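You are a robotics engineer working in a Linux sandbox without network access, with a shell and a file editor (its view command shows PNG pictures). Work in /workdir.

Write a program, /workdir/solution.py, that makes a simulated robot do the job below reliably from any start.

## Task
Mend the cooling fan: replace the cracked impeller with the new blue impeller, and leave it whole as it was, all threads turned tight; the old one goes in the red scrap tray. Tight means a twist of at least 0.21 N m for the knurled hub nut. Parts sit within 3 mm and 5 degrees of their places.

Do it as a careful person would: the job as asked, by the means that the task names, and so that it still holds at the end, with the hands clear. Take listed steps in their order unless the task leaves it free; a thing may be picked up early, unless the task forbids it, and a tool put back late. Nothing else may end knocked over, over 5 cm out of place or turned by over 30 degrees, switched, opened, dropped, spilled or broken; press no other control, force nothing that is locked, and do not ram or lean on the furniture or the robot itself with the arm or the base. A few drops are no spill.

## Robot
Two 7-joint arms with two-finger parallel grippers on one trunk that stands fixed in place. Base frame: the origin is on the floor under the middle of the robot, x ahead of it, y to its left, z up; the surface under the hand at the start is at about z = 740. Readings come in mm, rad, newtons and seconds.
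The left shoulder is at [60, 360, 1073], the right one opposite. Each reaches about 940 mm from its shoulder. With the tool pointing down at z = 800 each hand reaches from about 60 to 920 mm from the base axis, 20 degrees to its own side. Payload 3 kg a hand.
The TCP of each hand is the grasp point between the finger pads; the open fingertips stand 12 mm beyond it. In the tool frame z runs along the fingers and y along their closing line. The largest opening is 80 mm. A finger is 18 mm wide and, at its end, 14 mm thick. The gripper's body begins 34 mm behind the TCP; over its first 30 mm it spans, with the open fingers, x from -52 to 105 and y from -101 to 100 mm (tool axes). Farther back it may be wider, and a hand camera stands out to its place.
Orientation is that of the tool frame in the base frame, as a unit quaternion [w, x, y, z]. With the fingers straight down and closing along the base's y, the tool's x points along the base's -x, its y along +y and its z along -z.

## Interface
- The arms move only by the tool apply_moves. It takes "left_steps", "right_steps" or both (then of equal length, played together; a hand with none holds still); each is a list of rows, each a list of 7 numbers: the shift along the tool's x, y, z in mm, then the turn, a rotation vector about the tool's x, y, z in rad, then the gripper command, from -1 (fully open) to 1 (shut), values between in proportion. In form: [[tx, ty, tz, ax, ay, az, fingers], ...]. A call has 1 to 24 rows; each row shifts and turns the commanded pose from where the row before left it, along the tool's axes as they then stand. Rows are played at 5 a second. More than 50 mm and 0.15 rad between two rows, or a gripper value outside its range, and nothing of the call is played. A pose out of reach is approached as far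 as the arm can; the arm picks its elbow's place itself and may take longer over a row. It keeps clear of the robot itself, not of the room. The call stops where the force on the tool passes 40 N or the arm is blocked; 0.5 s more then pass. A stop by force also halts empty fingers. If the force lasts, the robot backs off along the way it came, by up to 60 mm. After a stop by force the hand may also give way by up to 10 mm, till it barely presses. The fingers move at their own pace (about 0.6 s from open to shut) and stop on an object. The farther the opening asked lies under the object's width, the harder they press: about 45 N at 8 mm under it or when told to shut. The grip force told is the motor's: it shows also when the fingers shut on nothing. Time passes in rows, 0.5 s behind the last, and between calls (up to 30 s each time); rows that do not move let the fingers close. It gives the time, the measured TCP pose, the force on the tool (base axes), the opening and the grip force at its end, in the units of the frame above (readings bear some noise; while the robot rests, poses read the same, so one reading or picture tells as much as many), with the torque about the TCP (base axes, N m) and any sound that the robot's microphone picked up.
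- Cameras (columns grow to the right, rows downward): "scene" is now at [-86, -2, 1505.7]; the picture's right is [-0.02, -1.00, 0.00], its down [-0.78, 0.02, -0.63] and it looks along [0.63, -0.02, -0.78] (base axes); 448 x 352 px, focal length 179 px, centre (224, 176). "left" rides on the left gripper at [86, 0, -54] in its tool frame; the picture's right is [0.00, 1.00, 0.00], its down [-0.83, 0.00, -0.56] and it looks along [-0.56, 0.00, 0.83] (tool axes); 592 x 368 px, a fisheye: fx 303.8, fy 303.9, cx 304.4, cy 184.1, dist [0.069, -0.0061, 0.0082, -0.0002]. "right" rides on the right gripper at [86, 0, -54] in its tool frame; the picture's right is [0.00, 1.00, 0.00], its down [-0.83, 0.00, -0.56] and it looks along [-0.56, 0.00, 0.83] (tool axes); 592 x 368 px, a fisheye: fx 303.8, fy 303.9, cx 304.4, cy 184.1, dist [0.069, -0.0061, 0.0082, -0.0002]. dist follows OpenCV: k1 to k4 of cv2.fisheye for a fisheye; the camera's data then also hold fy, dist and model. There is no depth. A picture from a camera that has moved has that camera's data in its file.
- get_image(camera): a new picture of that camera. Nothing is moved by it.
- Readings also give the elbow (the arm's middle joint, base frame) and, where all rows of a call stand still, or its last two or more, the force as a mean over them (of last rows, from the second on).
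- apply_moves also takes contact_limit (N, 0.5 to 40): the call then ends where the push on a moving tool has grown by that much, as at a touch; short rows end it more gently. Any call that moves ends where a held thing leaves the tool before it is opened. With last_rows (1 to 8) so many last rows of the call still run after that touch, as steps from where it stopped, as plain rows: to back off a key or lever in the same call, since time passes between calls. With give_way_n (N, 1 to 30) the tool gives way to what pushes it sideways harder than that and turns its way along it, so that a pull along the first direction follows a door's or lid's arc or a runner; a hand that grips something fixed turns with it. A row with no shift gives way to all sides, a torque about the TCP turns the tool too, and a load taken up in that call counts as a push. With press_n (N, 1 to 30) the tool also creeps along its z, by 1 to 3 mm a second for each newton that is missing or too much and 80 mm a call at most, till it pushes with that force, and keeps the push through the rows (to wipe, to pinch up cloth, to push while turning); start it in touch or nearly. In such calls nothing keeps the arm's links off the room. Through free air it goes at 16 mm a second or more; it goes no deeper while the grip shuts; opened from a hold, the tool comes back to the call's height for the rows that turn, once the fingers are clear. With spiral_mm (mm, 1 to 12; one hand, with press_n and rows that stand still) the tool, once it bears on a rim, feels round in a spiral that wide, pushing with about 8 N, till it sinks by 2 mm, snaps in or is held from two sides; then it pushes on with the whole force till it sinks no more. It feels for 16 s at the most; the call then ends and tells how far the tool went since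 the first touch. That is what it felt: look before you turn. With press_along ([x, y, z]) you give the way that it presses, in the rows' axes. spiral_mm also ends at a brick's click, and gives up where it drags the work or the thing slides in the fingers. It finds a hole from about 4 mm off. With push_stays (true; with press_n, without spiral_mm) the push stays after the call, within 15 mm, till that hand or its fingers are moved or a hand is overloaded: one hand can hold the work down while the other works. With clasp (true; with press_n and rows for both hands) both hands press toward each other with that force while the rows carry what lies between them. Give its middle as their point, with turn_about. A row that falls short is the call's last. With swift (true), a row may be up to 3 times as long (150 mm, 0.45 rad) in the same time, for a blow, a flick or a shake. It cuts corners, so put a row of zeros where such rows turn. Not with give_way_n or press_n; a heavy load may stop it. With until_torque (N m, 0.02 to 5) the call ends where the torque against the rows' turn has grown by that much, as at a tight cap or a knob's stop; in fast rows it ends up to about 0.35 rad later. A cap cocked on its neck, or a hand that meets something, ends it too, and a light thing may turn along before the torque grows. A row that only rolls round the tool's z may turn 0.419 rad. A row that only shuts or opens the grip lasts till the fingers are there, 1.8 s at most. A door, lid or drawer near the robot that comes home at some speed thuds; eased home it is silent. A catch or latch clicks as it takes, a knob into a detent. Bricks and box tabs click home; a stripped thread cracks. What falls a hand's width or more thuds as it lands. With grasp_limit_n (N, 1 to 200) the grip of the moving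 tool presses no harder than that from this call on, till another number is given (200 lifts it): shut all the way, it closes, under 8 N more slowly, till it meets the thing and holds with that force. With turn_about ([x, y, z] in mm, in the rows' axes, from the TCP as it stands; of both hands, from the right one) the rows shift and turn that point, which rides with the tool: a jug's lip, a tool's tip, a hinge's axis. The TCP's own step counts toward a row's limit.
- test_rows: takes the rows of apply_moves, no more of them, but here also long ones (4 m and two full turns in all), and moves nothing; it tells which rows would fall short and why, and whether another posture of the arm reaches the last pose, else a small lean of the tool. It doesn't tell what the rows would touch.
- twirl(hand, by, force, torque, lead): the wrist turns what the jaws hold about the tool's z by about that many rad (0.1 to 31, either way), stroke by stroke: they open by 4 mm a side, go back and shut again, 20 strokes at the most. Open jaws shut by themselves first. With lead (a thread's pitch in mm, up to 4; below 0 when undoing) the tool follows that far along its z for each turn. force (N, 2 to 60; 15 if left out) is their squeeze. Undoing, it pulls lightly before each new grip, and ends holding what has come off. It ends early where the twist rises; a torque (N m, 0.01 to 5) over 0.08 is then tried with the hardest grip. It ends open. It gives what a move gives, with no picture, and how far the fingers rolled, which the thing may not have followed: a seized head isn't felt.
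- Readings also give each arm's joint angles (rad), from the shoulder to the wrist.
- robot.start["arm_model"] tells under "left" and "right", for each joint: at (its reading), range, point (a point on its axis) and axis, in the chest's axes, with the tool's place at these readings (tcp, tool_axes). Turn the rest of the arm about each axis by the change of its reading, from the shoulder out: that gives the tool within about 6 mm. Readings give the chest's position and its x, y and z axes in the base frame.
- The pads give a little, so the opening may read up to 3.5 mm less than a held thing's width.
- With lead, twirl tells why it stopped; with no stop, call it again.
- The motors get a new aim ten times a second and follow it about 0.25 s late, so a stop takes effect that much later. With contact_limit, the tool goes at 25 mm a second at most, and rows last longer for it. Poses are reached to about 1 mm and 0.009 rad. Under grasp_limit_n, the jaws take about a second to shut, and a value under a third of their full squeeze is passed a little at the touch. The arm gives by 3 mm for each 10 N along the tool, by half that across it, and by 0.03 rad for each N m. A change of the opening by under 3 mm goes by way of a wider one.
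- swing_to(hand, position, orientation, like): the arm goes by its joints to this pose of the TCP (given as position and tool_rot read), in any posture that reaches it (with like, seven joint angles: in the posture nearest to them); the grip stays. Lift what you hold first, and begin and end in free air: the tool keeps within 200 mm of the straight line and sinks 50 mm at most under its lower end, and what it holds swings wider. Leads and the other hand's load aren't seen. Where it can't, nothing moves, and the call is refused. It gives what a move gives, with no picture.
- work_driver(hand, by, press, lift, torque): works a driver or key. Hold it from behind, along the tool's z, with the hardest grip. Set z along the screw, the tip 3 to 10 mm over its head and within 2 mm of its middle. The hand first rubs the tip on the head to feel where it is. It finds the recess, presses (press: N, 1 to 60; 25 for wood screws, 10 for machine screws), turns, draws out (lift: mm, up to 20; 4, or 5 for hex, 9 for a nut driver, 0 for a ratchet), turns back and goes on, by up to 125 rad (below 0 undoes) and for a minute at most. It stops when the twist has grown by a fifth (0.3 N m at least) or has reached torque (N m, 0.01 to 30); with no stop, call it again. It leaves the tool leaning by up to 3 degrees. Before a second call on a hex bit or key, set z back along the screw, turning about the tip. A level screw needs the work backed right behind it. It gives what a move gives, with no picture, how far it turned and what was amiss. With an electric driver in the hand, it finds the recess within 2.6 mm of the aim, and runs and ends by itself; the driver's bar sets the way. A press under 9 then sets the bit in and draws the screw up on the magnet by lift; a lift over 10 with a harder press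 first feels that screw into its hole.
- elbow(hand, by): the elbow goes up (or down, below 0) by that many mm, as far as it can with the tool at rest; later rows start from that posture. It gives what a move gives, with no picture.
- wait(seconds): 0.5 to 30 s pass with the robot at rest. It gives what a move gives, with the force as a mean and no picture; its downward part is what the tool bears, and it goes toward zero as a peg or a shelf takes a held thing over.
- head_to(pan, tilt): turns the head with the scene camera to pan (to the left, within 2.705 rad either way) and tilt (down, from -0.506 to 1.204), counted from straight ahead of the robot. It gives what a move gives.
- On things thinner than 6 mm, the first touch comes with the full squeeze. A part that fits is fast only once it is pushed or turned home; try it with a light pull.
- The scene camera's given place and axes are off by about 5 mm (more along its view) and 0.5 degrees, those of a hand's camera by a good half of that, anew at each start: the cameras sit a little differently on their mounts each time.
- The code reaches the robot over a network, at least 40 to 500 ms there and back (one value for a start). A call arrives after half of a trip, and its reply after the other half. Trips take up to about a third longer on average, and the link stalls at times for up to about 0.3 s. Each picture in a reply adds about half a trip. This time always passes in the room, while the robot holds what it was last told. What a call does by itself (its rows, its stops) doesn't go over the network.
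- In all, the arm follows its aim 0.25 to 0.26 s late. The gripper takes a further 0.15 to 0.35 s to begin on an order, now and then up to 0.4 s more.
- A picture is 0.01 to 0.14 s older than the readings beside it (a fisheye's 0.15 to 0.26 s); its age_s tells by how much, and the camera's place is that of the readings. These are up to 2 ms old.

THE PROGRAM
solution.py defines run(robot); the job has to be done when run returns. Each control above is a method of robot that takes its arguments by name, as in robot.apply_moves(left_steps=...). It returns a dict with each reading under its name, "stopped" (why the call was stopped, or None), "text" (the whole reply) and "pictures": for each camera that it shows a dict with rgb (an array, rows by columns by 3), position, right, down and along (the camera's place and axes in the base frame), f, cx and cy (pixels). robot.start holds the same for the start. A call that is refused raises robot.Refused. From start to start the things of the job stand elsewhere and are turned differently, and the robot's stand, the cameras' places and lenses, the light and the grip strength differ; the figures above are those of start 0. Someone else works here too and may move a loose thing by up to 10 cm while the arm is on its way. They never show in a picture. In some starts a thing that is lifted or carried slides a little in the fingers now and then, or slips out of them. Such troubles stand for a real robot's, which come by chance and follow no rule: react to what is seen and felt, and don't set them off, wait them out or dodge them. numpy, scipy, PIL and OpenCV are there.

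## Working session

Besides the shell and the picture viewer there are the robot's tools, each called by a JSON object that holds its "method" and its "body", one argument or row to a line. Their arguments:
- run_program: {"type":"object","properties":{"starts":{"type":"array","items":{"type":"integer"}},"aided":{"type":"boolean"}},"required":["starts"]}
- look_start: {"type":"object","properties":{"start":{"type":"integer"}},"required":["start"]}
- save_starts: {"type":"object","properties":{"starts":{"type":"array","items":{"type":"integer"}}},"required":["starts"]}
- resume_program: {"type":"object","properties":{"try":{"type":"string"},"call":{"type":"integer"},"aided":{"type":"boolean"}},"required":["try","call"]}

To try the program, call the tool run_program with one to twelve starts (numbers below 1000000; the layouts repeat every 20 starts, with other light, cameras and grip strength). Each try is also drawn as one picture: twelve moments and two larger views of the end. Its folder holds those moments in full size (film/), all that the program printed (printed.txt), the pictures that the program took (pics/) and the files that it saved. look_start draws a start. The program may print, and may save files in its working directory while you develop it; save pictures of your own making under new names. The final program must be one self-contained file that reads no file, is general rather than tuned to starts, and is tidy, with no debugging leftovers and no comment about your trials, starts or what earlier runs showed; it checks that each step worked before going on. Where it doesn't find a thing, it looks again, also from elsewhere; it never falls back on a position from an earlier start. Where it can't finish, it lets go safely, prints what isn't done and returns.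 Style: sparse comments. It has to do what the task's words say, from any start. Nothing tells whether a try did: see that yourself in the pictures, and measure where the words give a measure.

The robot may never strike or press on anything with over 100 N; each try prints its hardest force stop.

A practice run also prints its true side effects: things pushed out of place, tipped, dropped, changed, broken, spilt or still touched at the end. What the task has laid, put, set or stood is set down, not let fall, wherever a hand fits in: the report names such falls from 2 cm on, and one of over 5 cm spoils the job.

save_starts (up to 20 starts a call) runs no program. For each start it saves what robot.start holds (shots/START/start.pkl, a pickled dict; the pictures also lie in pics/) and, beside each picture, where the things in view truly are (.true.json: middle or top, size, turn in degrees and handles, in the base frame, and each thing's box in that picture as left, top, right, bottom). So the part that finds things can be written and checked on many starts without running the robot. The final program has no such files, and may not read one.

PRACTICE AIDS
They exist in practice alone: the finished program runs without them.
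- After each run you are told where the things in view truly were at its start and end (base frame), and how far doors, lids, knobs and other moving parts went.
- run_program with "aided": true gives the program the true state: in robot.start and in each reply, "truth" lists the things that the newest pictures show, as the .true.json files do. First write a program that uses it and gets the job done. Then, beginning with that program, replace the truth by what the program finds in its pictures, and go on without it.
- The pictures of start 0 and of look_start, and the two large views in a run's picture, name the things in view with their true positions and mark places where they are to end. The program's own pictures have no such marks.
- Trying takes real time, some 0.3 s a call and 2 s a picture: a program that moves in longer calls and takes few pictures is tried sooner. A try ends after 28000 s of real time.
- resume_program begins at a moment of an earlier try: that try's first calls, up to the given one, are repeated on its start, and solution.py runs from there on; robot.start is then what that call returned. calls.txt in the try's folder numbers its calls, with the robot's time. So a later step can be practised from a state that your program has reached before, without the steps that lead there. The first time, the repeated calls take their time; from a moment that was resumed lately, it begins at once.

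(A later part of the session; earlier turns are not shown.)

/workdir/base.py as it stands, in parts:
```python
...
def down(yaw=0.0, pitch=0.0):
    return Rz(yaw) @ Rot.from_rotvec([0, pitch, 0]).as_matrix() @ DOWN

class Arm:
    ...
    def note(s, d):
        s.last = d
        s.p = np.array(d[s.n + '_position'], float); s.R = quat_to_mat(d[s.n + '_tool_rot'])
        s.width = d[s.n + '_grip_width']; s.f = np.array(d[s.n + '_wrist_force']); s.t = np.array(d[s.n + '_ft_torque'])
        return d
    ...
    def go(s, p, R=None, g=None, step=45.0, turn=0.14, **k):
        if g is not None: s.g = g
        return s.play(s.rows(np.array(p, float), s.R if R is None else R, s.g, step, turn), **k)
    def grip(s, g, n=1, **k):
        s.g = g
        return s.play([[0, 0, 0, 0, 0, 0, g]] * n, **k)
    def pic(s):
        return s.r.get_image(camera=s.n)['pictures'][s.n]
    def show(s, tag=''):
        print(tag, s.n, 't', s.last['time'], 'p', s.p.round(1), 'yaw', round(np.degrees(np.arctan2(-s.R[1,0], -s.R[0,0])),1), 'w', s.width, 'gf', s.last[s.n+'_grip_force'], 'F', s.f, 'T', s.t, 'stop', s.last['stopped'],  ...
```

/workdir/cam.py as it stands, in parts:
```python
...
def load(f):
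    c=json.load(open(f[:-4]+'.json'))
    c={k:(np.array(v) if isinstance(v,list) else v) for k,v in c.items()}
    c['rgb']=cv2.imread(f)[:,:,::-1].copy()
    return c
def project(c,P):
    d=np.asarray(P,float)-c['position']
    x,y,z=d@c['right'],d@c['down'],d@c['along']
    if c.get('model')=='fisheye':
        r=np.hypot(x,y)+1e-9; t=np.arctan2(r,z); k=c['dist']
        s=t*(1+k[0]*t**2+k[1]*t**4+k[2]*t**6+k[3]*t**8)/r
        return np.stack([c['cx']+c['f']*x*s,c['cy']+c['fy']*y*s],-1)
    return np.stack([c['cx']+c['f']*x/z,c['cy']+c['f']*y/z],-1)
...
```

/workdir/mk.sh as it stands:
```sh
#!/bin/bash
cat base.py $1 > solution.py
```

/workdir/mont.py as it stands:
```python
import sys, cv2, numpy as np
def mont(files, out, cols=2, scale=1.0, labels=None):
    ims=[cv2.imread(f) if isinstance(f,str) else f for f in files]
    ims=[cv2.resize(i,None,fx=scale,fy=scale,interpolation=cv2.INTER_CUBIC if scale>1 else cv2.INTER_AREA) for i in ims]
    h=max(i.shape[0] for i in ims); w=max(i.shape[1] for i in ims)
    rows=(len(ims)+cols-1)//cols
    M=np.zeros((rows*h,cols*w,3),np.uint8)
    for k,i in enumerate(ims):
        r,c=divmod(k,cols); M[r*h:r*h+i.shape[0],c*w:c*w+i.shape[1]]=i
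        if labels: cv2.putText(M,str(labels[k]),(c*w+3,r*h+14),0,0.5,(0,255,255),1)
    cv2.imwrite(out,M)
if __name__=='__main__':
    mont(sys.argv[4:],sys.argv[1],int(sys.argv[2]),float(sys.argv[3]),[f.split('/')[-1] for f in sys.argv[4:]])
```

{"method": "run_program", "body": {
  "starts": [0],
  "aided": true
}}

```text
start 0: the program ran to its end; ended at 61 s after 37 calls; force stops 0; side effects: fr guard is still touched; picture: runs/004_start0/film.png
truly, at the start (base frame, mm): fan housing middle [479.0, 3.0, 770.0], turned -108.0 degrees; blue impeller middle [591.0, 336.0, 756.0], turned -85.0 degrees; knurled hub nut middle [479.0, 3.0, 795.0], turned -108.0 degrees; finger guard middle [479.0, 3.0, 808.0], turned -108.0 degrees; cracked impeller middle [479.0, 3.0, 772.0], turned -108.0 degrees; red scrap tray top [592.0, -272.0, 744.0], turned -99.0 degrees; red scrap tray middle [592.0, -272.0, 754.0], turned -99.0 degrees; leaflet middle [851.0, 12.0, 873.0], turned -80.0 degrees
truly, at the end (base frame, mm): fan housing middle [480.0, 3.0, 943.0], turned -108.0 degrees; blue impeller middle [591.0, 336.0, 756.0], turned -85.0 degrees; finger guard middle [479.0, 3.0, 981.0], turned -108.0 degrees; cracked impeller middle [480.0, 3.0, 946.0], turned -108.0 degrees; red scrap tray middle [592.0, -272.0, 754.0], turned -99.0 degrees; leaflet middle [851.0, 12.0, 873.0], turned -80.0 degrees
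 left t 3.9 p [700.1 130.5 897.2] yaw 9.6 w 79.9 gf 0.1 F [ 0.3 -0.5 -0.3] T [-0.02 -0.01  0.03] stop None None
 left t 7.0 p [735.4 134.7 851.1] yaw 9.9 w 79.9 gf 0.1 F [ 0.   0.3 -0.5] T [-0.03 -0.03 -0.01] stop None None
 left t 13.0 p [744.8  10.1 851.4] yaw 9.7 w 79.9 gf 0.2 F [-0.1  0.2 -0.2] T [-0.02  0.01  0.  ] stop None None
 left t 15.1 p [718.1 128.5 950.4] yaw 9.6 w 79.9 gf 0.0 F [-0.2 -0.5 -0.9] T [ 0.05 -0.01  0.04] stop None None
 left t 17.8 p [764.5 135.2 949.6] yaw 9.6 w 79.9 gf 0.1 F [-0.3  0.5 -0.3] T [-0.02 -0.05  0.01] stop None None
 left t 23.9 p [792.4  10.9 952.2] yaw 9.6 w 79.9 gf 0.1 F [ 0.4 -0.6  0.2] T [0.02 0.01 0.03] stop None None
 left t 29.9 p [ 808.9 -109.6  949.1] yaw 10.1 w 79.9 gf 0.0 F [-1.6  0.7  0.6] T [ 0.    0.06 -0.02] stop None None
 left t 34.4 p [479.6   2.9 899.3] yaw -0.1 w 52.1 gf 0.1 F [-0.3  0.  -0.4] T [ 0.03 -0.02  0.  ] stop None None
 left t 35.9 p [478.8   4.8 826.1] yaw -0.1 w 52.1 gf 0.1 F [-0.2 -0.1  0.5] T [-0.03  0.   -0.01] stop None None
 left t 40.2 p [ 478.5    4.5 1002.4] yaw -0.1 w 35.0 gf 45.1 F [ 0.6  0.4 -8.3] T [ 0.02 -0.02 -0.01] stop None None
 right t 44.9 p [ 479.1 -148.9  899.7] yaw 90.0 w 80.0 gf 0.0 F [ 0.2 -0.4  0.2] T [ 0.02 -0.04  0.01] stop None None
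 left t 46.7 p [479.6   1.8 997.3] yaw -28.1 w 35.0 gf 44.6 F [ 0.2  0.1 -7.7] T [-0.01  0.01 -0.02] stop None None
 left t 48.6 p [ 478.4    3.2 1000.7] yaw -57.3 w 35.0 gf 44.9 F [ 0.   0.7 -7.1] T [0.01 0.01 0.03] stop None None
 left t 50.4 p [479.7   3.1 999.9] yaw -86.0 w 35.0 gf 44.9 F [ 0.6 -1.  -8.7] T [ 0.01  0.   -0.01] stop None None
 left t 52.3 p [478.1   2.5 999.8] yaw -114.3 w 35.0 gf 45.1 F [ 0.3  0.3 -7.9] T [-0.03 -0.01  0.01] stop None None
 right t 54.0 p [ 480.7 -140.9  901. ] yaw 89.9 w 80.0 gf 0.1 F [-0.6 -0.1  0.6] T [-0.04 -0.03 -0.02] stop None None
 left t 56.0 p [ 479.     2.5 1000.1] yaw -75.5 w 35.0 gf 44.4 F [-0.4 -0.6 -9.2] T [0.   0.04 0.02] stop None None
 left t 58.3 p [479.2   3.1 999.7] yaw -34.3 w 35.0 gf 44.4 F [ 0.8  0.1 -8.5] T [-0.03  0.    0.  ] stop None None
 left t 60.4 p [ 478.9    3.  1000. ] yaw 0.1 w 35.0 gf 44.7 F [-0.3  0.4 -6.8] T [-0.03  0.01  0.02] stop None None
```

```bash
cd /workdir; python3 -c "
from mont import mont
import glob,cv2
f=sorted(glob.glob('runs/004_start0/pics/*_left.png'))[1:]
g=sorted(glob.glob('runs/004_start0/pics/*_right.png'))[1:]
mont([cv2.imread(x)[::-1,::-1][40:330,130:450] for x in f],'v/a.png',3,1.9)
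mont([cv2.imread(x)[::-1,::-1] for x in g[:3]+g[5:8]],'v/b.png',2,1.4)
"
```

```text
(no output)
```

View /workdir/v/a.png

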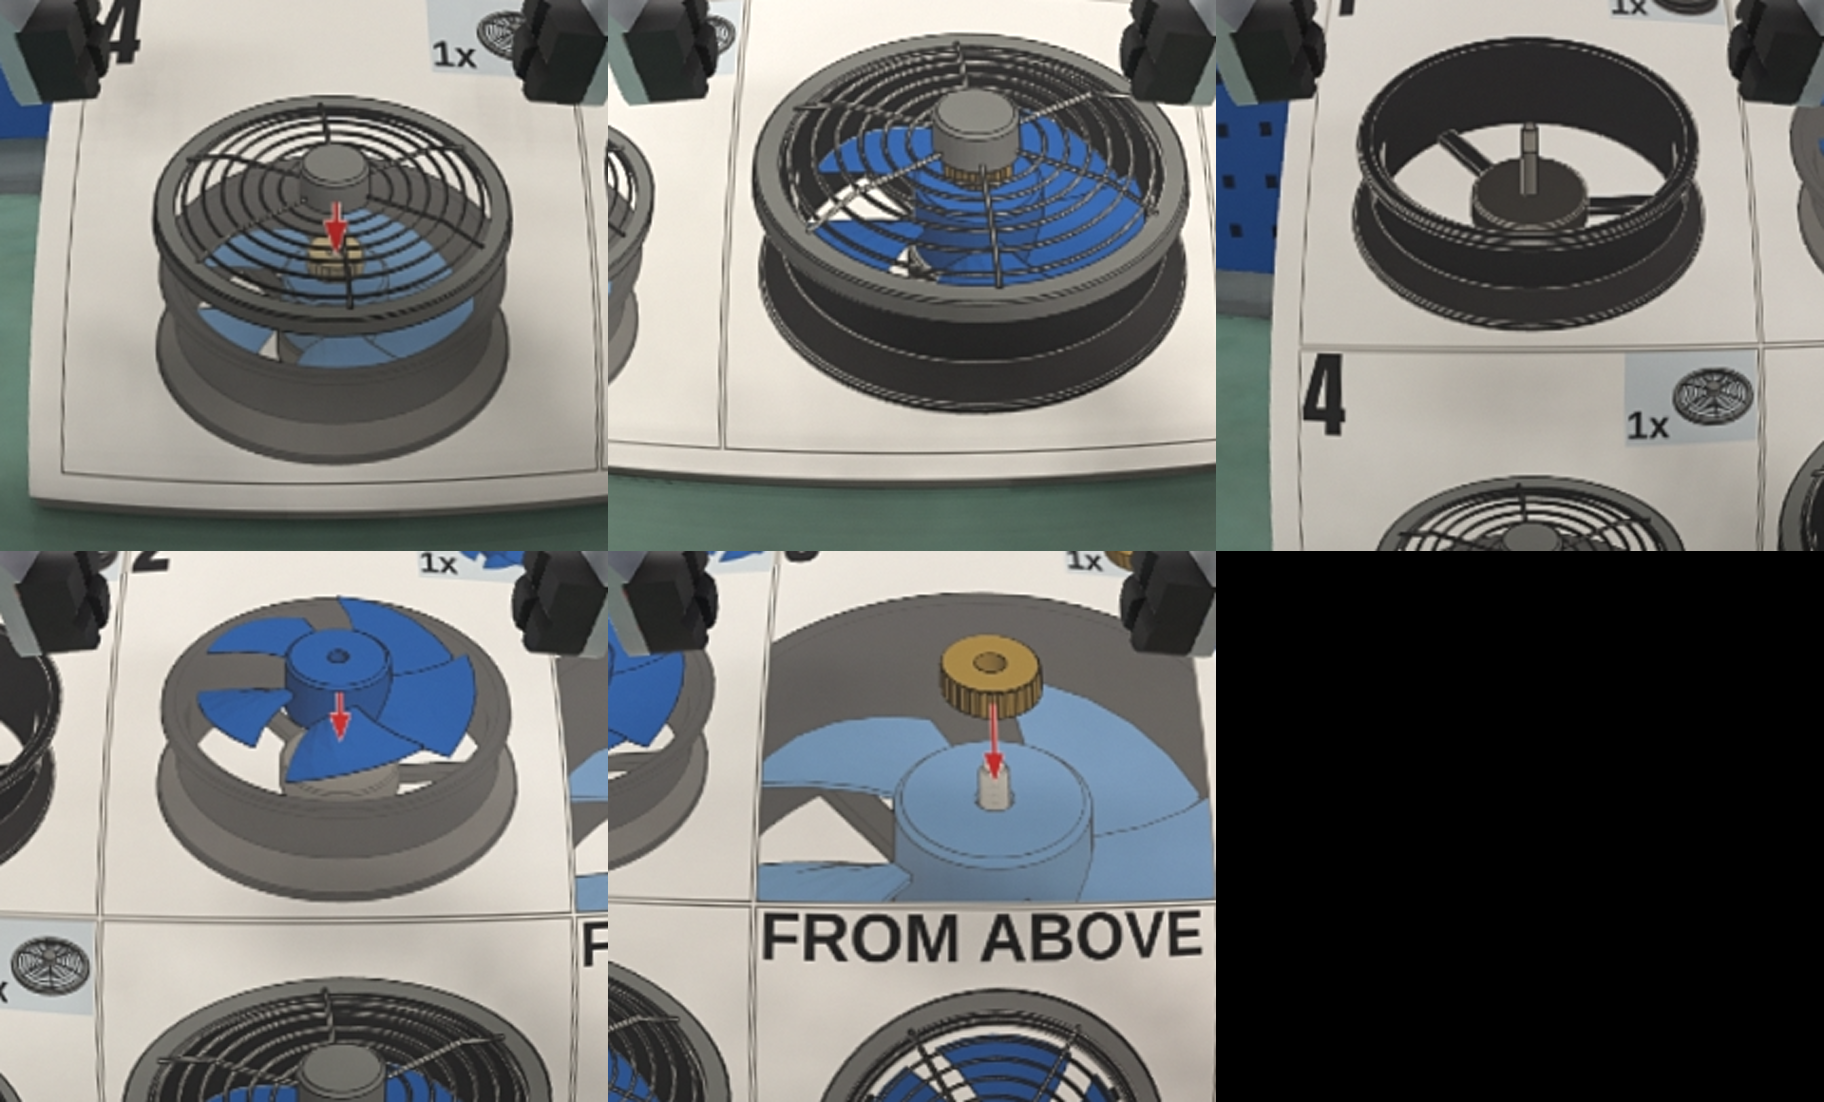

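View /workdir/v/b.png

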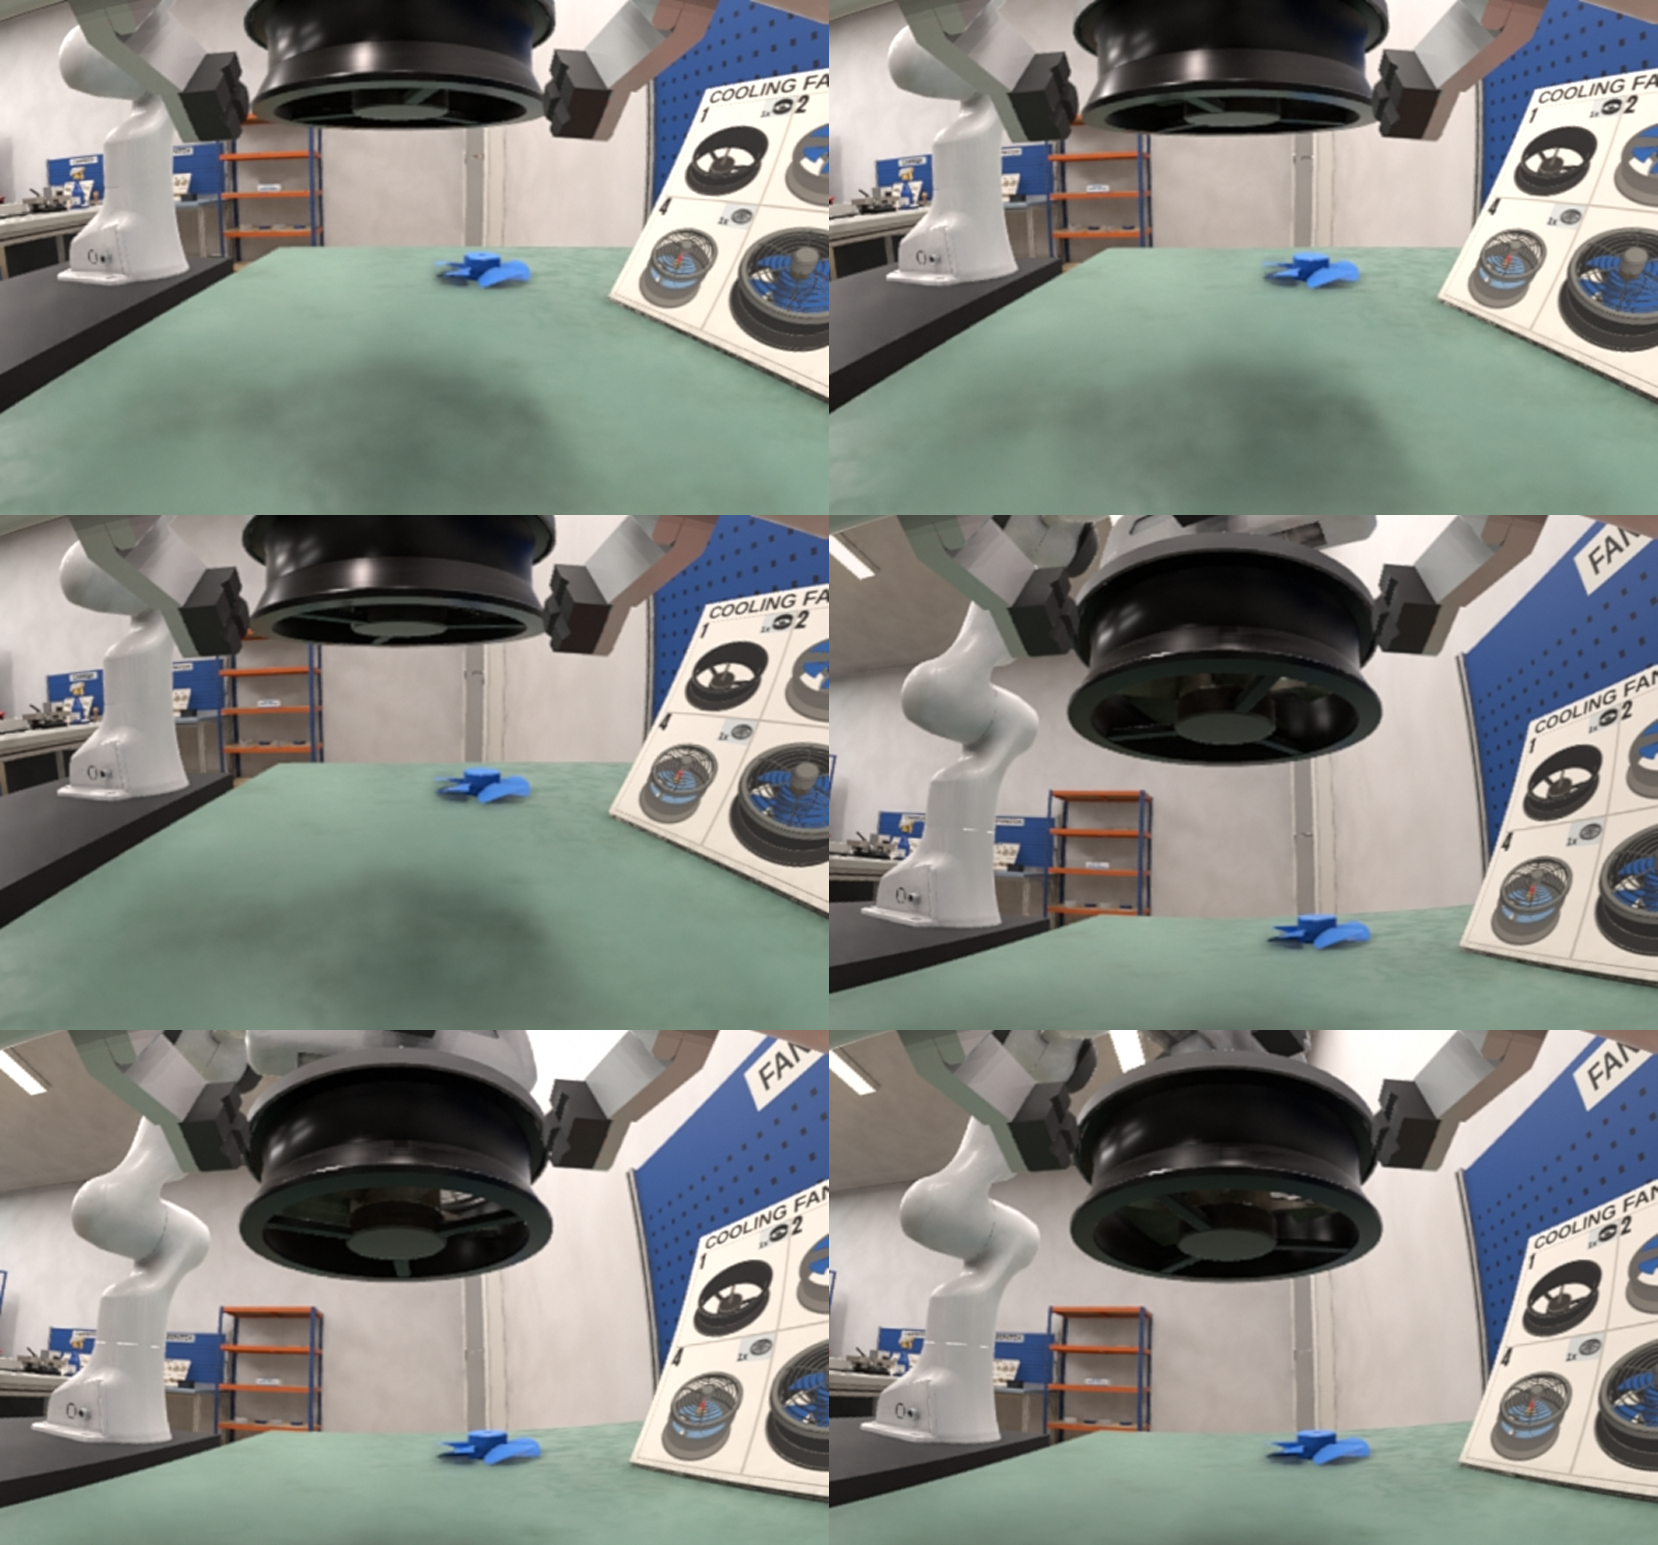

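```bash
cd /workdir; cat >> base.py <<'E'
def truth(d):
    return {t['name']: t for t in d['truth']}
def pt(robot, names=('fan housing', 'finger guard', 'knurled hub nut', 'cracked impeller', 'blue impeller')):
    d = robot.get_image(camera='scene')
    print('     ', '; '.join(f"{t['name'].split()[-1] if 'imp' not in t['name'] else t['name'].split()[0]} {[int(v) for v in t['centre']]} {t['yaw']:.0f} t{t['tilt']}" for t in d['truth'] if 'centre' in t and t['name'] in names))
    return truth(d)
def snd(d):
    x = [l for l in d['text'].split('\n') if not l.startswith(('left_', 'right_', 'chest', 'head', 'time', 'left joints', 'right joints'))]
    if x: print('   ##', x)
E
cat > e4.py <<'E'
def run(robot):
    L = Arm(robot, 'left'); R = Arm(robot, 'right')
    T = truth(robot.start)
    fan = np.array(T['fan housing']['centre'])
    R.go([450, -400, 1050])
    L.go([fan[0], fan[1], 900], down(0), g=-0.3); L.show()
    L.go([fan[0], fan[1], 826], down(0), step=20); L.show()
    L.grip(1)
    for a in (0.1, 0.2, 0.3, 0.45, 0.6):
        d = L.go([fan[0], fan[1], 826], down(a), turn=0.03, until_torque=0.5); L.show(); snd(d); pt(robot)
    d = L.go([fan[0], fan[1], 840], down(0.6), step=3); L.show(); snd(d); pt(robot)
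    d = L.go([fan[0], fan[1], 826], down(0.6), step=3); L.show(); snd(d); pt(robot)
    for a in (0.3, 0, -0.3, -0.6):
        d = L.go([fan[0], fan[1], 826], down(a), turn=0.03, until_torque=0.5); L.show(); snd(d); pt(robot)
    d = L.go([fan[0], fan[1], 840], down(-0.6), step=3); L.show(); snd(d); pt(robot)
E
./mk.sh e4.py
```

```text
(no output)
```

{"method": "run_program", "body": {
  "starts": [0],
  "aided": true
}}

```text
start 0: the program ran to its end; ended at 37 s after 28 calls; force stops 0; side effects: fr guard is still touched; picture: runs/005_start0/film.png
truly, at the start (base frame, mm): fan housing middle [479.0, 3.0, 770.0], turned -108.0 degrees; blue impeller middle [591.0, 336.0, 756.0], turned -85.0 degrees; knurled hub nut middle [479.0, 3.0, 795.0], turned -108.0 degrees; finger guard middle [479.0, 3.0, 808.0], turned -108.0 degrees; cracked impeller middle [479.0, 3.0, 772.0], turned -108.0 degrees; red scrap tray top [592.0, -272.0, 744.0], turned -99.0 degrees; red scrap tray middle [592.0, -272.0, 754.0], turned -99.0 degrees; leaflet middle [851.0, 12.0, 873.0], turned -80.0 degrees
truly, at the end (base frame, mm): fan housing middle [480.0, 4.0, 782.0], turned -153.0 degrees; blue impeller middle [591.0, 336.0, 756.0], turned -85.0 degrees; knurled hub nut middle [480.0, 4.0, 807.0], turned -153.0 degrees; finger guard middle [480.0, 4.0, 820.0], turned -151.0 degrees; cracked impeller middle [480.0, 4.0, 784.0], turned -153.0 degrees; red scrap tray top [592.0, -272.0, 744.0], turned -99.0 degrees; red scrap tray middle [592.0, -272.0, 754.0], turned -99.0 degrees; leaflet middle [851.0, 12.0, 873.0], turned -80.0 degrees
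99 t0; blue [591, 336, 756] -85 t0; nut [479, 3, 795] -99 t0; guard [479, 3, 808] -98 t0; cracked [479, 3, 772] -99 t0
 left t 15.8 p [479.2   3.2 826.4] yaw 25.5 w 34.7 gf 44.9 F [-0.6  1.   7.6] T [ 0.02 -0.03 -0.44] stop None None
      housing [479, 3, 770] -93 t0; blue [591, 336, 756] -85 t0; nut [479, 3, 795] -93 t0; guard [479, 3, 808] -92 t0; cracked [479, 3, 772] -93 t0
 left t 18.1 p [479.6   3.1 826.5] yaw 34.7 w 34.7 gf 45.3 F [0.3 0.  9.9] T [ 0.16  0.08 -0.43] stop None None
      housing [479, 3, 770] -86 t0; blue [591, 336, 756] -85 t0; nut [479, 3, 795] -86 t0; guard [479, 3, 808] -85 t0; cracked [479, 2, 772] -86 t0
 left t 20.1 p [479.5   4.2 836.9] yaw 35.3 w 34.7 gf 44.9 F [ 0.  -0.2 -8.4] T [ 0.01  0.   -0.01] stop None None
      housing [478, 4, 779] -86 t0; blue [591, 336, 756] -85 t0; nut [478, 4, 805] -86 t0; guard [478, 4, 817] -84 t0; cracked [478, 4, 782] -86 t0
 left t 22.0 p [479.1   2.8 826.2] yaw 34.2 w 34.7 gf 44.7 F [ 1.6 -0.2 -5.2] T [-0.11  0.04  0.05] stop None None
      housing [478, 2, 770] -87 t0; blue [591, 336, 756] -85 t0; nut [478, 2, 795] -87 t0; guard [478, 2, 808] -85 t0; cracked [478, 2, 772] -87 t0
 left t 25.1 p [478.2   3.1 826.5] yaw 17.2 w 34.7 gf 45.2 F [ 0.1 -0.2 -4.9] T [0.19 0.04 0.02] stop None None
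      housing [477, 3, 770] -103 t0; blue [591, 336, 756] -85 t0; nut [477, 3, 795] -103 t0; guard [477, 3, 808] -101 t0; cracked [477, 3, 772] -103 t0
 left t 28.3 p [479.7   3.4 826.5] yaw -0.1 w 34.7 gf 44.9 F [ 0.  -0.6 -6.8] T [-0.09 -0.01  0.03] stop None None
      housing [479, 3, 770] -120 t0; blue [591, 336, 756] -85 t0; nut [479, 3, 795] -120 t0; guard [479, 3, 808] -118 t0; cracked [479, 3, 772] -120 t0
 left t 31.4 p [477.8   2.9 826.6] yaw -17.1 w 34.7 gf 45.1 F [ 0.5 -0.4 -3. ] T [0.05 0.07 0.02] stop None None
      housing [477, 3, 770] -136 t0; blue [591, 336, 756] -85 t0; nut [477, 3, 795] -136 t0; guard [477, 3, 808] -135 t0; cracked [477, 3, 772] -136 t0
 left t 34.6 p [479.    2.4 826.4] yaw -34.3 w 34.7 gf 44.7 F [ 0.7 -0.9 -4. ] T [-0.05  0.17 -0.01] stop None None
      housing [478, 3, 770] -153 t0; blue [591, 336, 756] -85 t0; nut [478, 3, 795] -153 t0; guard [478, 3, 808] -151 t0; cracked [478, 3, 772] -153 t0
 left t 36.7 p [480.6   3.8 838.7] yaw -34.3 w 34.7 gf 45.0 F [ 0.7 -0.3 -7.7] T [-0.03  0.01 -0.01] stop None None
      housing [480, 4, 782] -153 t0; blue [591, 336, 756] -85 t0; nut [480, 4, 807] -153 t0; guard [480, 4, 820] -151 t0; cracked [480, 4, 784] -153 t0
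```

```bash
cd /workdir; cat > e5.py <<'E'
def run(robot):
    L = Arm(robot, 'left'); R = Arm(robot, 'right')
    R.go([450, -130, 950], down(0), g=-1)
    L.go([450, 160, 900], down(-np.pi/2, -0.97)); L.show(); L.pic(); R.show()
    R.grip(1); R.show(); L.pic()
    R.go([450, -130, 950], down(np.pi/2)); R.show(); L.pic()
    R.grip(-1); R.show(); L.pic()
    L.go([450, 100, 900], down(-np.pi/2, -0.97)); L.show(); L.pic()
    R.go([450, -130, 950], down(0)); R.show(); L.pic()
E
./mk.sh e5.py
```

```text
(no output)
```

{"method": "run_program", "body": {
  "starts": [0],
  "aided": true
}}

```text
start 0: the program ran to its end; ended at 18 s after 13 calls; force stops 0; side effects: none; picture: runs/006_start0/film.png
truly, at the start (base frame, mm): fan housing middle [479.0, 3.0, 770.0], turned -108.0 degrees; blue impeller middle [591.0, 336.0, 756.0], turned -85.0 degrees; knurled hub nut middle [479.0, 3.0, 795.0], turned -108.0 degrees; finger guard middle [479.0, 3.0, 808.0], turned -108.0 degrees; cracked impeller middle [479.0, 3.0, 772.0], turned -108.0 degrees; red scrap tray top [592.0, -272.0, 744.0], turned -99.0 degrees; red scrap tray middle [592.0, -272.0, 754.0], turned -99.0 degrees; leaflet middle [851.0, 12.0, 873.0], turned -80.0 degrees
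truly, at the end (base frame, mm): fan housing middle [479.0, 3.0, 770.0], turned -108.0 degrees; blue impeller middle [591.0, 336.0, 756.0], turned -85.0 degrees; knurled hub nut middle [479.0, 3.0, 795.0], turned -108.0 degrees; finger guard middle [479.0, 3.0, 808.0], turned -108.0 degrees; cracked impeller middle [479.0, 3.0, 772.0], turned -108.0 degrees; red scrap tray top [592.0, -272.0, 744.0], turned -99.0 degrees; red scrap tray middle [592.0, -272.0, 754.0], turned -99.0 degrees; leaflet middle [851.0, 12.0, 873.0], turned -80.0 degrees
 left t 5.3 p [450.4 160.1 899.5] yaw -90.3 w 79.9 gf 0.2 F [1.4 0.1 0. ] T [ 0.02 -0.01  0.  ] stop None None
 right t 2.0 p [ 450.9 -130.9  948.9] yaw 0.1 w 80.0 gf 0.1 F [-0.5 -0.8 -0.6] T [-0.01  0.   -0.02] stop None None
 right t 7.2 p [ 451.1 -130.9  949. ] yaw 0.1 w 0.0 gf 32.0 F [0.  0.4 0. ] T [0. 0. 0.] stop None None
 right t 10.6 p [ 449.7 -130.4  950.8] yaw 90.2 w 0.0 gf 31.6 F [ 0.7 -0.2  0.2] T [ 0.   -0.02  0.  ] stop None None
 right t 12.5 p [ 449.7 -130.4  950.8] yaw 90.0 w 79.6 gf 0.1 F [-0.4  0.3  0.1] T [ 0.   -0.01 -0.01] stop None None
 left t 14.0 p [448.1  98.9 899.9] yaw -89.7 w 79.9 gf 0.0 F [-0.2  0.9 -0.6] T [-0.03  0.    0.  ] stop None None
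 right t 17.4 p [ 449.3 -129.7  950.3] yaw -0.2 w 79.6 gf 0.0 F [ 0.4 -0.7  0.2] T [ 0.04 -0.03 -0.03] stop None None
```

```bash
cd /workdir; cat > t1.py <<'E'
from cam import *
from mont import mont
import glob
f=sorted(glob.glob('runs/006_start0/pics/*_left.png'))[1:]
ims=[]
for x in [f[1],f[2],f[3]]:
    c=load(x)
    res=0.4
    Z,G=np.meshgrid(np.arange(1120,900,-res),np.arange(-130,130,res),indexing='ij')
    P=np.stack([450+G,np.full_like(G,-130.5),Z],-1)
    uv=project(c,P).astype(np.float32)
    im=cv2.remap(c['rgb'],uv[...,0],uv[...,1],cv2.INTER_CUBIC)[:,:,::-1].copy()
    for z in range(910,1120,20):
        y=int((1120-z)/res); cv2.line(im,(0,y),(12,y),(0,0,255),1); cv2.putText(im,str(z-950),(14,y+4),0,0.4,(0,0,255))
    for g in range(-120,130,20):
        xx=int((g+130)/res); cv2.line(im,(xx,540),(xx,550),(0,0,255),1); cv2.putText(im,str(g),(xx-10,535),0,0.4,(0,0,255))
    cv2.circle(im,(int(130/res),int(170/res)),3,(0,0,255),-1)
    ims.append(im)
mont(ims,'v/a.png',3,1)
E
python3 t1.py
```

```text
(no output)
```

View /workdir/v/a.png

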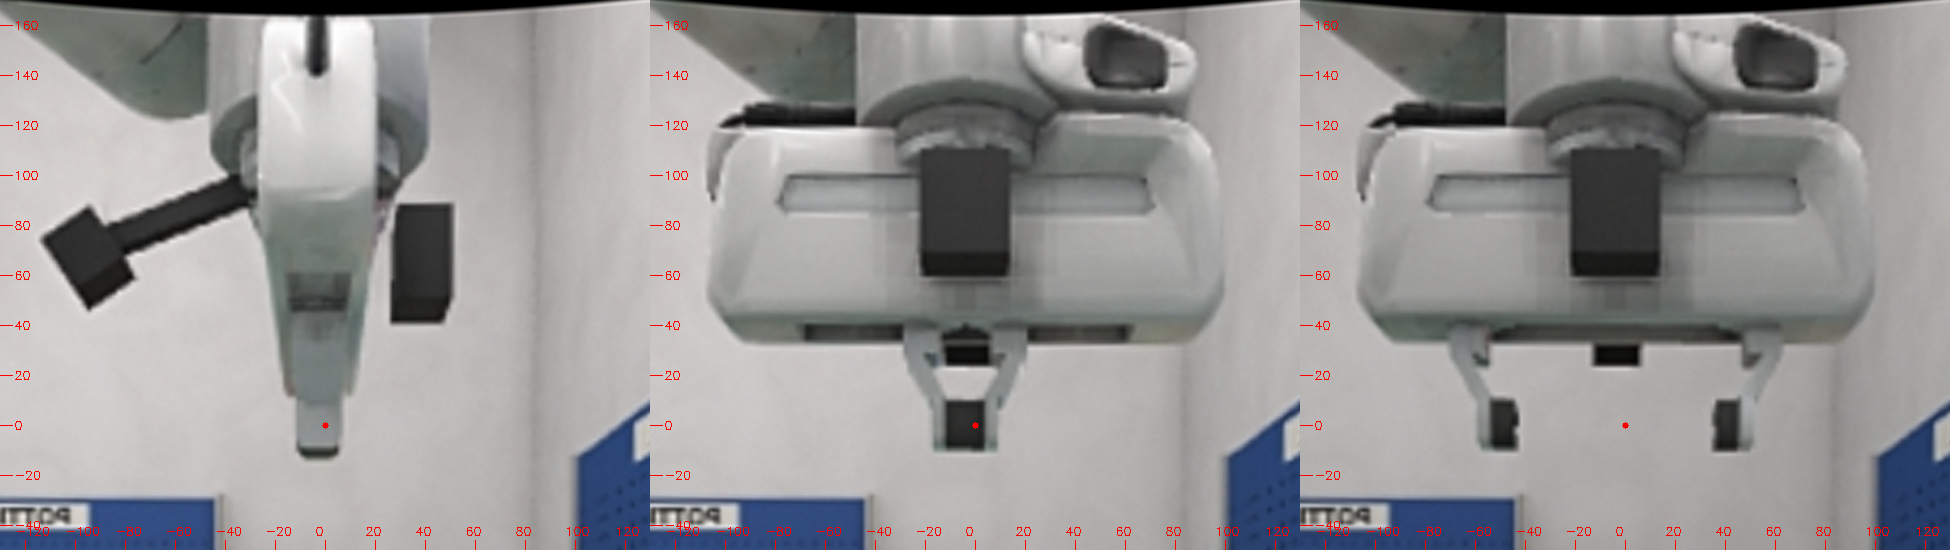

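```bash
cd /workdir; cat > t1.py <<'E'
from cam import *
from mont import mont
import glob
f=sorted(glob.glob('runs/004_start0/pics/*_right.png'))[1:]
ims=[]
for x,ctr,z0,ax in [(f[0],(479,4),740+176,0),(f[-1],(479,3),740+174,0),('runs/002_start0/pics/028_left.png',(479,3),740,1)]:
    c=load(x); print(c['position'])
    res=0.25
    Z,G=np.meshgrid(np.arange(100,-15,-res),np.arange(-110,110,res),indexing='ij')
    P=np.stack([ctr[0]+G*(ax==0),ctr[1]+G*(ax==1),Z+z0],-1)
    uv=project(c,P).astype(np.float32)
    im=cv2.remap(c['rgb'],uv[...,0],uv[...,1],cv2.INTER_CUBIC)[:,:,::-1].copy()
    im=(255*(im/255.)**0.6).astype(np.uint8)
    for z in range(0,100,10):
        y=int((100-z)/res); cv2.line(im,(0,y),(12,y),(0,0,255),1); cv2.putText(im,str(z),(14,y+4),0,0.4,(0,0,255))
    for g in range(-100,110,10):
        xx=int((g+110)/res); cv2.line(im,(xx,450),(xx,460),(0,0,255),1); cv2.putText(im,str(g),(xx-10,445),0,0.4,(0,0,255))
    ims.append(im)
mont(ims,'v/a.png',2,1)
E
python3 t1.py
```

```text
[ 478.7 -249.2  875.8]
[ 480.9 -224.   839.6]
[250.2   2.1 848.1]
```

View /workdir/v/a.png

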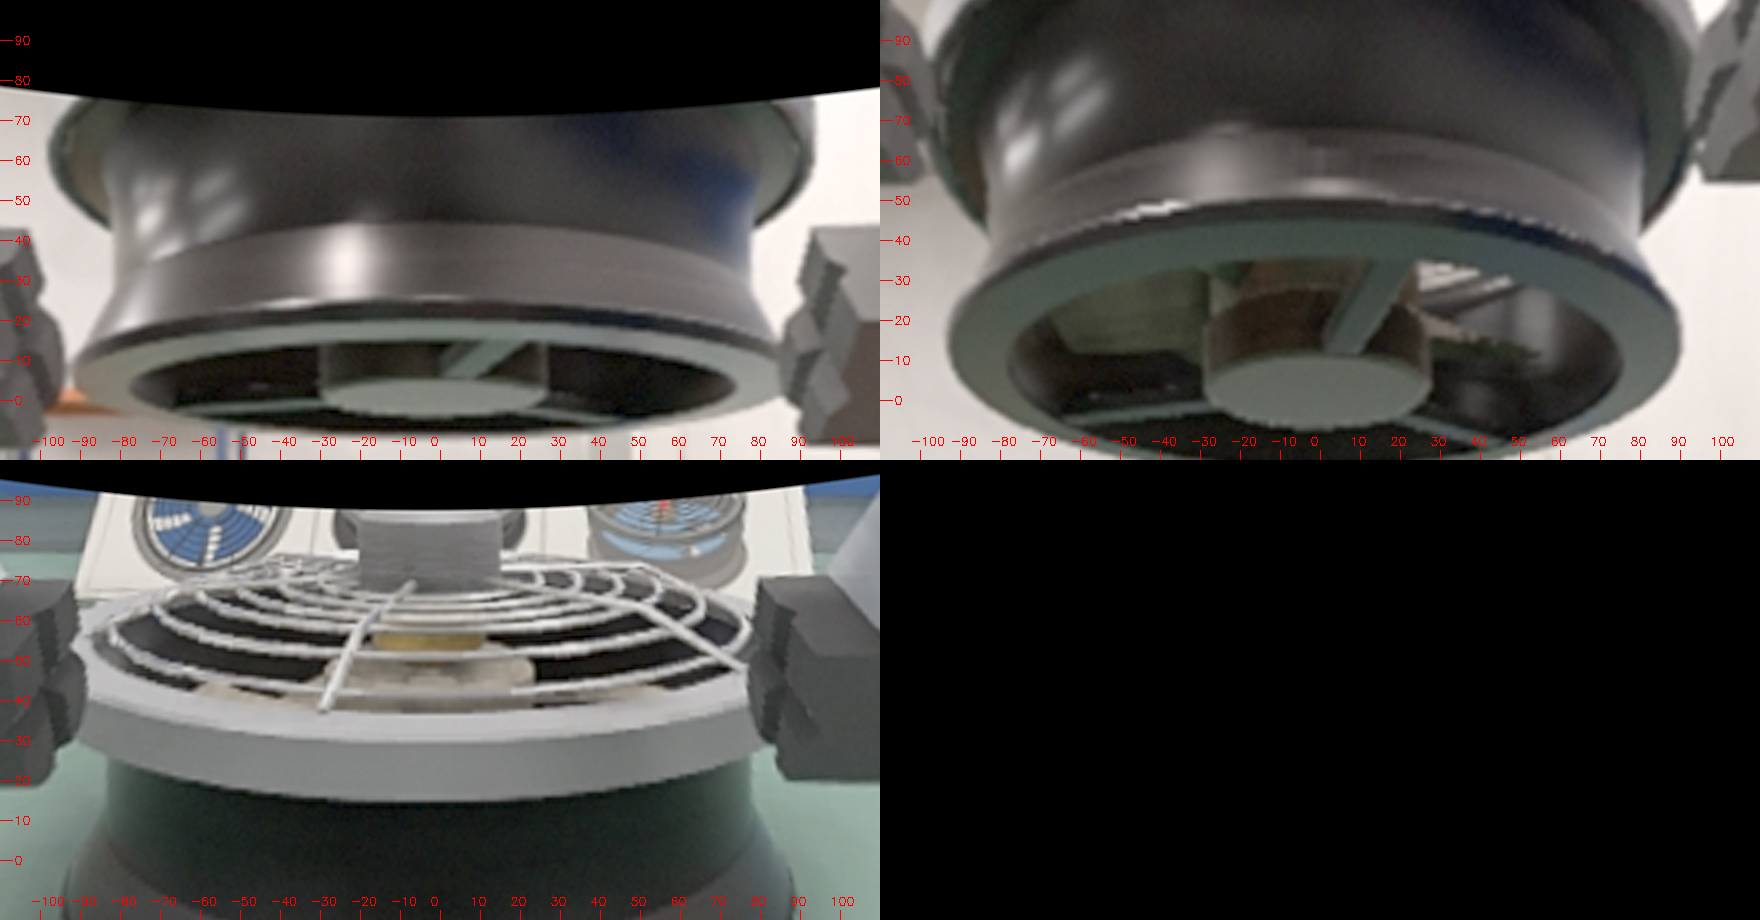

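```bash
cd /workdir; cat > e6.py <<'E'
def run(robot):
    L = Arm(robot, 'left'); R = Arm(robot, 'right')
    T = truth(robot.start)
    fan = np.array(T['fan housing']['centre'])
    phi = np.radians(-140); u = np.array([np.cos(phi), np.sin(phi), 0]); c = np.array([fan[0], fan[1], 0])
    Z = np.array([0, 0, 1.0])
    H = down(phi, np.radians(48))
    R.go(c + 190 * u + 950 * Z, down(phi, 0.3), g=1); R.show()
    R.go(c + 130 * u + 800 * Z, H); R.show()
    L.go([fan[0], fan[1] + 60, 950], down(phi), g=-0.3); L.show()
    L.go([fan[0], fan[1], 900], down(phi), g=-0.3); L.show()
    L.go([fan[0], fan[1], 824], down(phi), step=20); L.show()
    L.grip(1); L.show()
    d = R.go(c + 104 * u + 760 * Z, H, contact_limit=4); R.show(); snd(d)
    d = R.go(c + 98 * u + 757 * Z, H, contact_limit=4); R.show(); snd(d)
    d = R.go(c + 84 * u + 756 * Z, H, contact_limit=4, step=2); R.show(); snd(d); print('r', (R.p - c) @ u); L.note(d); L.show()
    R.pic(); pt(robot)
    for i in range(10):
        d = L.go([fan[0], fan[1], 826 + 2 * i], down(phi)); L.show('up'); snd(d); R.note(d); R.show('      ')
    pt(robot); R.pic()
E
./mk.sh e6.py
```

```text
(no output)
```

{"method": "run_program", "body": {
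  "starts": [0],
  "aided": true
}}

```text
start 0: the program ran to its end; ended at 35 s after 24 calls; force stops 0; side effects: fr guard is still touched; picture: runs/007_start0/film.png
truly, at the start (base frame, mm): fan housing middle [479.0, 3.0, 770.0], turned -108.0 degrees; blue impeller middle [591.0, 336.0, 756.0], turned -85.0 degrees; knurled hub nut middle [479.0, 3.0, 795.0], turned -108.0 degrees; finger guard middle [479.0, 3.0, 808.0], turned -108.0 degrees; cracked impeller middle [479.0, 3.0, 772.0], turned -108.0 degrees; red scrap tray top [592.0, -272.0, 744.0], turned -99.0 degrees; red scrap tray middle [592.0, -272.0, 754.0], turned -99.0 degrees; leaflet middle [851.0, 12.0, 873.0], turned -80.0 degrees
truly, at the end (base frame, mm): fan housing middle [480.0, 5.0, 790.0], turned -109.0 degrees; blue impeller middle [591.0, 336.0, 756.0], turned -85.0 degrees; knurled hub nut middle [480.0, 5.0, 815.0], turned -109.0 degrees; finger guard middle [480.0, 5.0, 828.0], turned -109.0 degrees; cracked impeller middle [480.0, 4.0, 792.0], turned -109.0 degrees; red scrap tray top [592.0, -272.0, 744.0], turned -99.0 degrees; red scrap tray middle [592.0, -272.0, 754.0], turned -99.0 degrees; leaflet middle [851.0, 12.0, 873.0], turned -80.0 degrees
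.8 F [-1.6  0.8 -5.4] T [-0.02 -0.13  0.05] stop None None
       right t 26.2 p [392.5 -69.7 787.5] yaw -140.1 w 0.1 gf 34.8 F [ 0.   0.7 -0.7] T [0.02 0.01 0.  ] stop None None
up left t 27.2 p [479.7   3.6 827.1] yaw -140.4 w 34.9 gf 44.8 F [ 0.2 -0.3 -7.3] T [-0.02  0.03 -0.01] stop None None
       right t 27.2 p [392.5 -69.8 787.4] yaw -140.0 w 0.1 gf 34.2 F [ 0.7 -0.4  0.5] T [ 0.   -0.05 -0.01] stop None None
up left t 28.2 p [478.8   2.6 833. ] yaw -139.9 w 34.9 gf 44.8 F [-0.3  0.6 -8.6] T [-0.02  0.01 -0.01] stop None None
       right t 28.2 p [392.5 -69.8 787.4] yaw -140.0 w 0.1 gf 35.2 F [-0.1  0.   1.1] T [0.   0.01 0.  ] stop None None
up left t 29.2 p [479.3   3.8 831.3] yaw -139.8 w 34.9 gf 45.1 F [ 0.4 -0.7 -7.6] T [-0.02  0.02  0.02] stop None None
       right t 29.2 p [392.6 -69.7 787.4] yaw -140.0 w 0.1 gf 34.4 F [-0.2 -0.2  0.6] T [-0.02  0.01 -0.01] stop None None
up left t 30.1 p [479.1   1.9 834.6] yaw -140.4 w 34.9 gf 44.7 F [ 0.2 -0.5 -8.3] T [-0.04  0.    0.  ] stop None None
       right t 30.1 p [392.5 -69.8 787.4] yaw -140.0 w 0.1 gf 34.8 F [ 0.9 -0.3  0.2] T [ 0.01 -0.02  0.03] stop None None
up left t 31.0 p [479.    3.8 835.1] yaw -139.8 w 34.9 gf 45.3 F [-0.4  0.3 -8.1] T [-0.01  0.03 -0.03] stop None None
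       right t 31.0 p [392.5 -69.8 787.4] yaw -140.0 w 0.1 gf 34.6 F [-0.7  0.1  0.6] T [-0.03  0.01  0.  ] stop None None
up left t 31.9 p [479.    1.6 839. ] yaw -140.3 w 34.9 gf 44.7 F [ 0.  -0.4 -7.2] T [-0.02  0.04  0.02] stop None None
       right t 31.9 p [392.6 -69.8 787.4] yaw -140.0 w 0.1 gf 34.8 F [ 1.5  0.  -0.3] T [-0.02 -0.01 -0.01] stop None None
up left t 32.9 p [478.3   3.6 839.4] yaw -139.9 w 34.9 gf 45.2 F [-0.1  0.4 -8. ] T [0.   0.03 0.04] stop None None
       right t 32.9 p [392.5 -69.9 787.4] yaw -140.2 w 0.1 gf 34.3 F [-0.4 -0.3 -0.6] T [ 0.    0.01 -0.04] stop None None
up left t 33.8 p [479.7   2.8 841.9] yaw -139.8 w 34.9 gf 45.0 F [ 0.6 -1.  -8.6] T [-0.01  0.02 -0.02] stop None None
       right t 33.8 p [392.5 -69.8 787.4] yaw -140.1 w 0.1 gf 34.8 F [-0.7 -0.1  0.2] T [ 0.   -0.02  0.  ] stop None None
up left t 34.7 p [477.9   3.  844.1] yaw -140.4 w 34.9 gf 45.0 F [-0.7  0.  -7.4] T [0.   0.02 0.  ] stop None None
       right t 34.7 p [392.6 -69.9 787.4] yaw -140.2 w 0.1 gf 34.6 F [-0.5 -0.4  0.7] T [ 0.   -0.02 -0.01] stop None None
      housing [480, 5, 790] -109 t0; blue [591, 336, 756] -85 t0; nut [480, 5, 815] -109 t0; guard [480, 5, 828] -109 t0; cracked [480, 5, 792] -109 t0
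```

```bash
cd /workdir; head -18 runs/007_start0/printed.txt | cut -c1-400; ls runs/007_start0/film
```

```text
 right t 4.5 p [ 348.8 -126.2  955.9] yaw -132.3 w 0.1 gf 34.5 F [-0.2 -0.1 -0.5] T [ 0.02 -0.01 -0.02] stop None None
 right t 6.3 p [380.4 -80.8 799.6] yaw -140.1 w 0.1 gf 34.4 F [-0.8  0.7 -0.3] T [-0.02  0.01  0.03] stop None None
 left t 10.7 p [477.8  62.3 951.2] yaw -140.1 w 52.1 gf 0.1 F [-0.7 -0.2  0.7] T [ 0.02 -0.03  0.  ] stop None None
 left t 11.9 p [480.7   3.9 899.1] yaw -140.1 w 52.1 gf 0.0 F [-0.2  1.   0. ] T [-0.06 -0.05  0.03] stop None None
 left t 13.4 p [477.8   1.2 824.2] yaw -140.1 w 52.1 gf 0.0 F [-0.1  0.6 -0.3] T [-0.01  0.04  0.01] stop None None
 left t 15.3 p [477.7   1.7 824.2] yaw -139.8 w 34.9 gf 45.0 F [-1.6  2.4  2.6] T [ 0.07  0.22 -0.04] stop None None
 right t 16.2 p [381.2 -78.9 797.7] yaw -140.0 w 0.1 gf 35.1 F [0.1 0.5 0.7] T [0.   0.02 0.  ] stop None None
   ## ['right hand out of reach, approached as far as the arm can: row 1 (row 1: joint 5 at its end (1 is at the shoulder); short by 20.0 mm and 0.0 rad)']
 right t 17.1 p [382.5 -79.  796.3] yaw -140.1 w 0.1 gf 34.3 F [-0.4 -0.2  0.4] T [ 0.01  0.04 -0.03] stop None None
   ## ['right hand out of reach, approached as far as the arm can: row 1 (row 1: joint 5 at its end (1 is at the shoulder); short by 23.0 mm and 0.0 rad)']
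 right t 24.5 p [392.4 -69.8 787.5] yaw -140.0 w 0.1 gf 34.9 F [-0.1 -0.1 -0.2] T [-0.03 -0.01  0.02] stop None None
r 113.13438675928357
 left t 24.5 p [477.6   1.7 824.2] yaw -139.8 w 34.9 gf 45.2 F [-0.3  1.2  0.4] T [-0.16 -0.09 -0.01] stop None None
      housing [479, 3, 770] -108 t0; blue [591, 336, 756] -85 t0; nut [479, 3, 795] -108 t0; guard [479, 3, 808] -108 t0; cracked [479, 3, 772] -108 t0
up left t 26.2 p [479.3   3.2 824.3] yaw -139.8 w 34.9 gf 44.8 F [-1.6  0.8 -5.4] T [-0.02 -0.13  0.05] stop None None
       right t 26.2 p [392.5 -69.7 787.5] yaw -140.1 w 0.1 gf 34.8 F [ 0.   0.7 -0.7] T [0.02 0.01 0.  ] stop None None
up left t 27.2 p [479.7   3.6 827.1] yaw -140.4 w 34.9 gf 44.8 F [ 0.2 -0.3 -7.3] T [-0.02  0.03 -0.01] stop None None
       right t 27.2 p [392.5 -69.8 787.4] yaw -140.0 w 0.1 gf 34.2 F [ 0.7 -0.4  0.5] T [ 0.   -0.05 -0.01] stop None None
00_0s.png
01_6s.png
02_6s.png
03_12s.png
04_17s.png
05_23s.png
06_23s.png
07_25s.png
08_31s.png
09_35s.png
10_35s.png
11_35s.png
```

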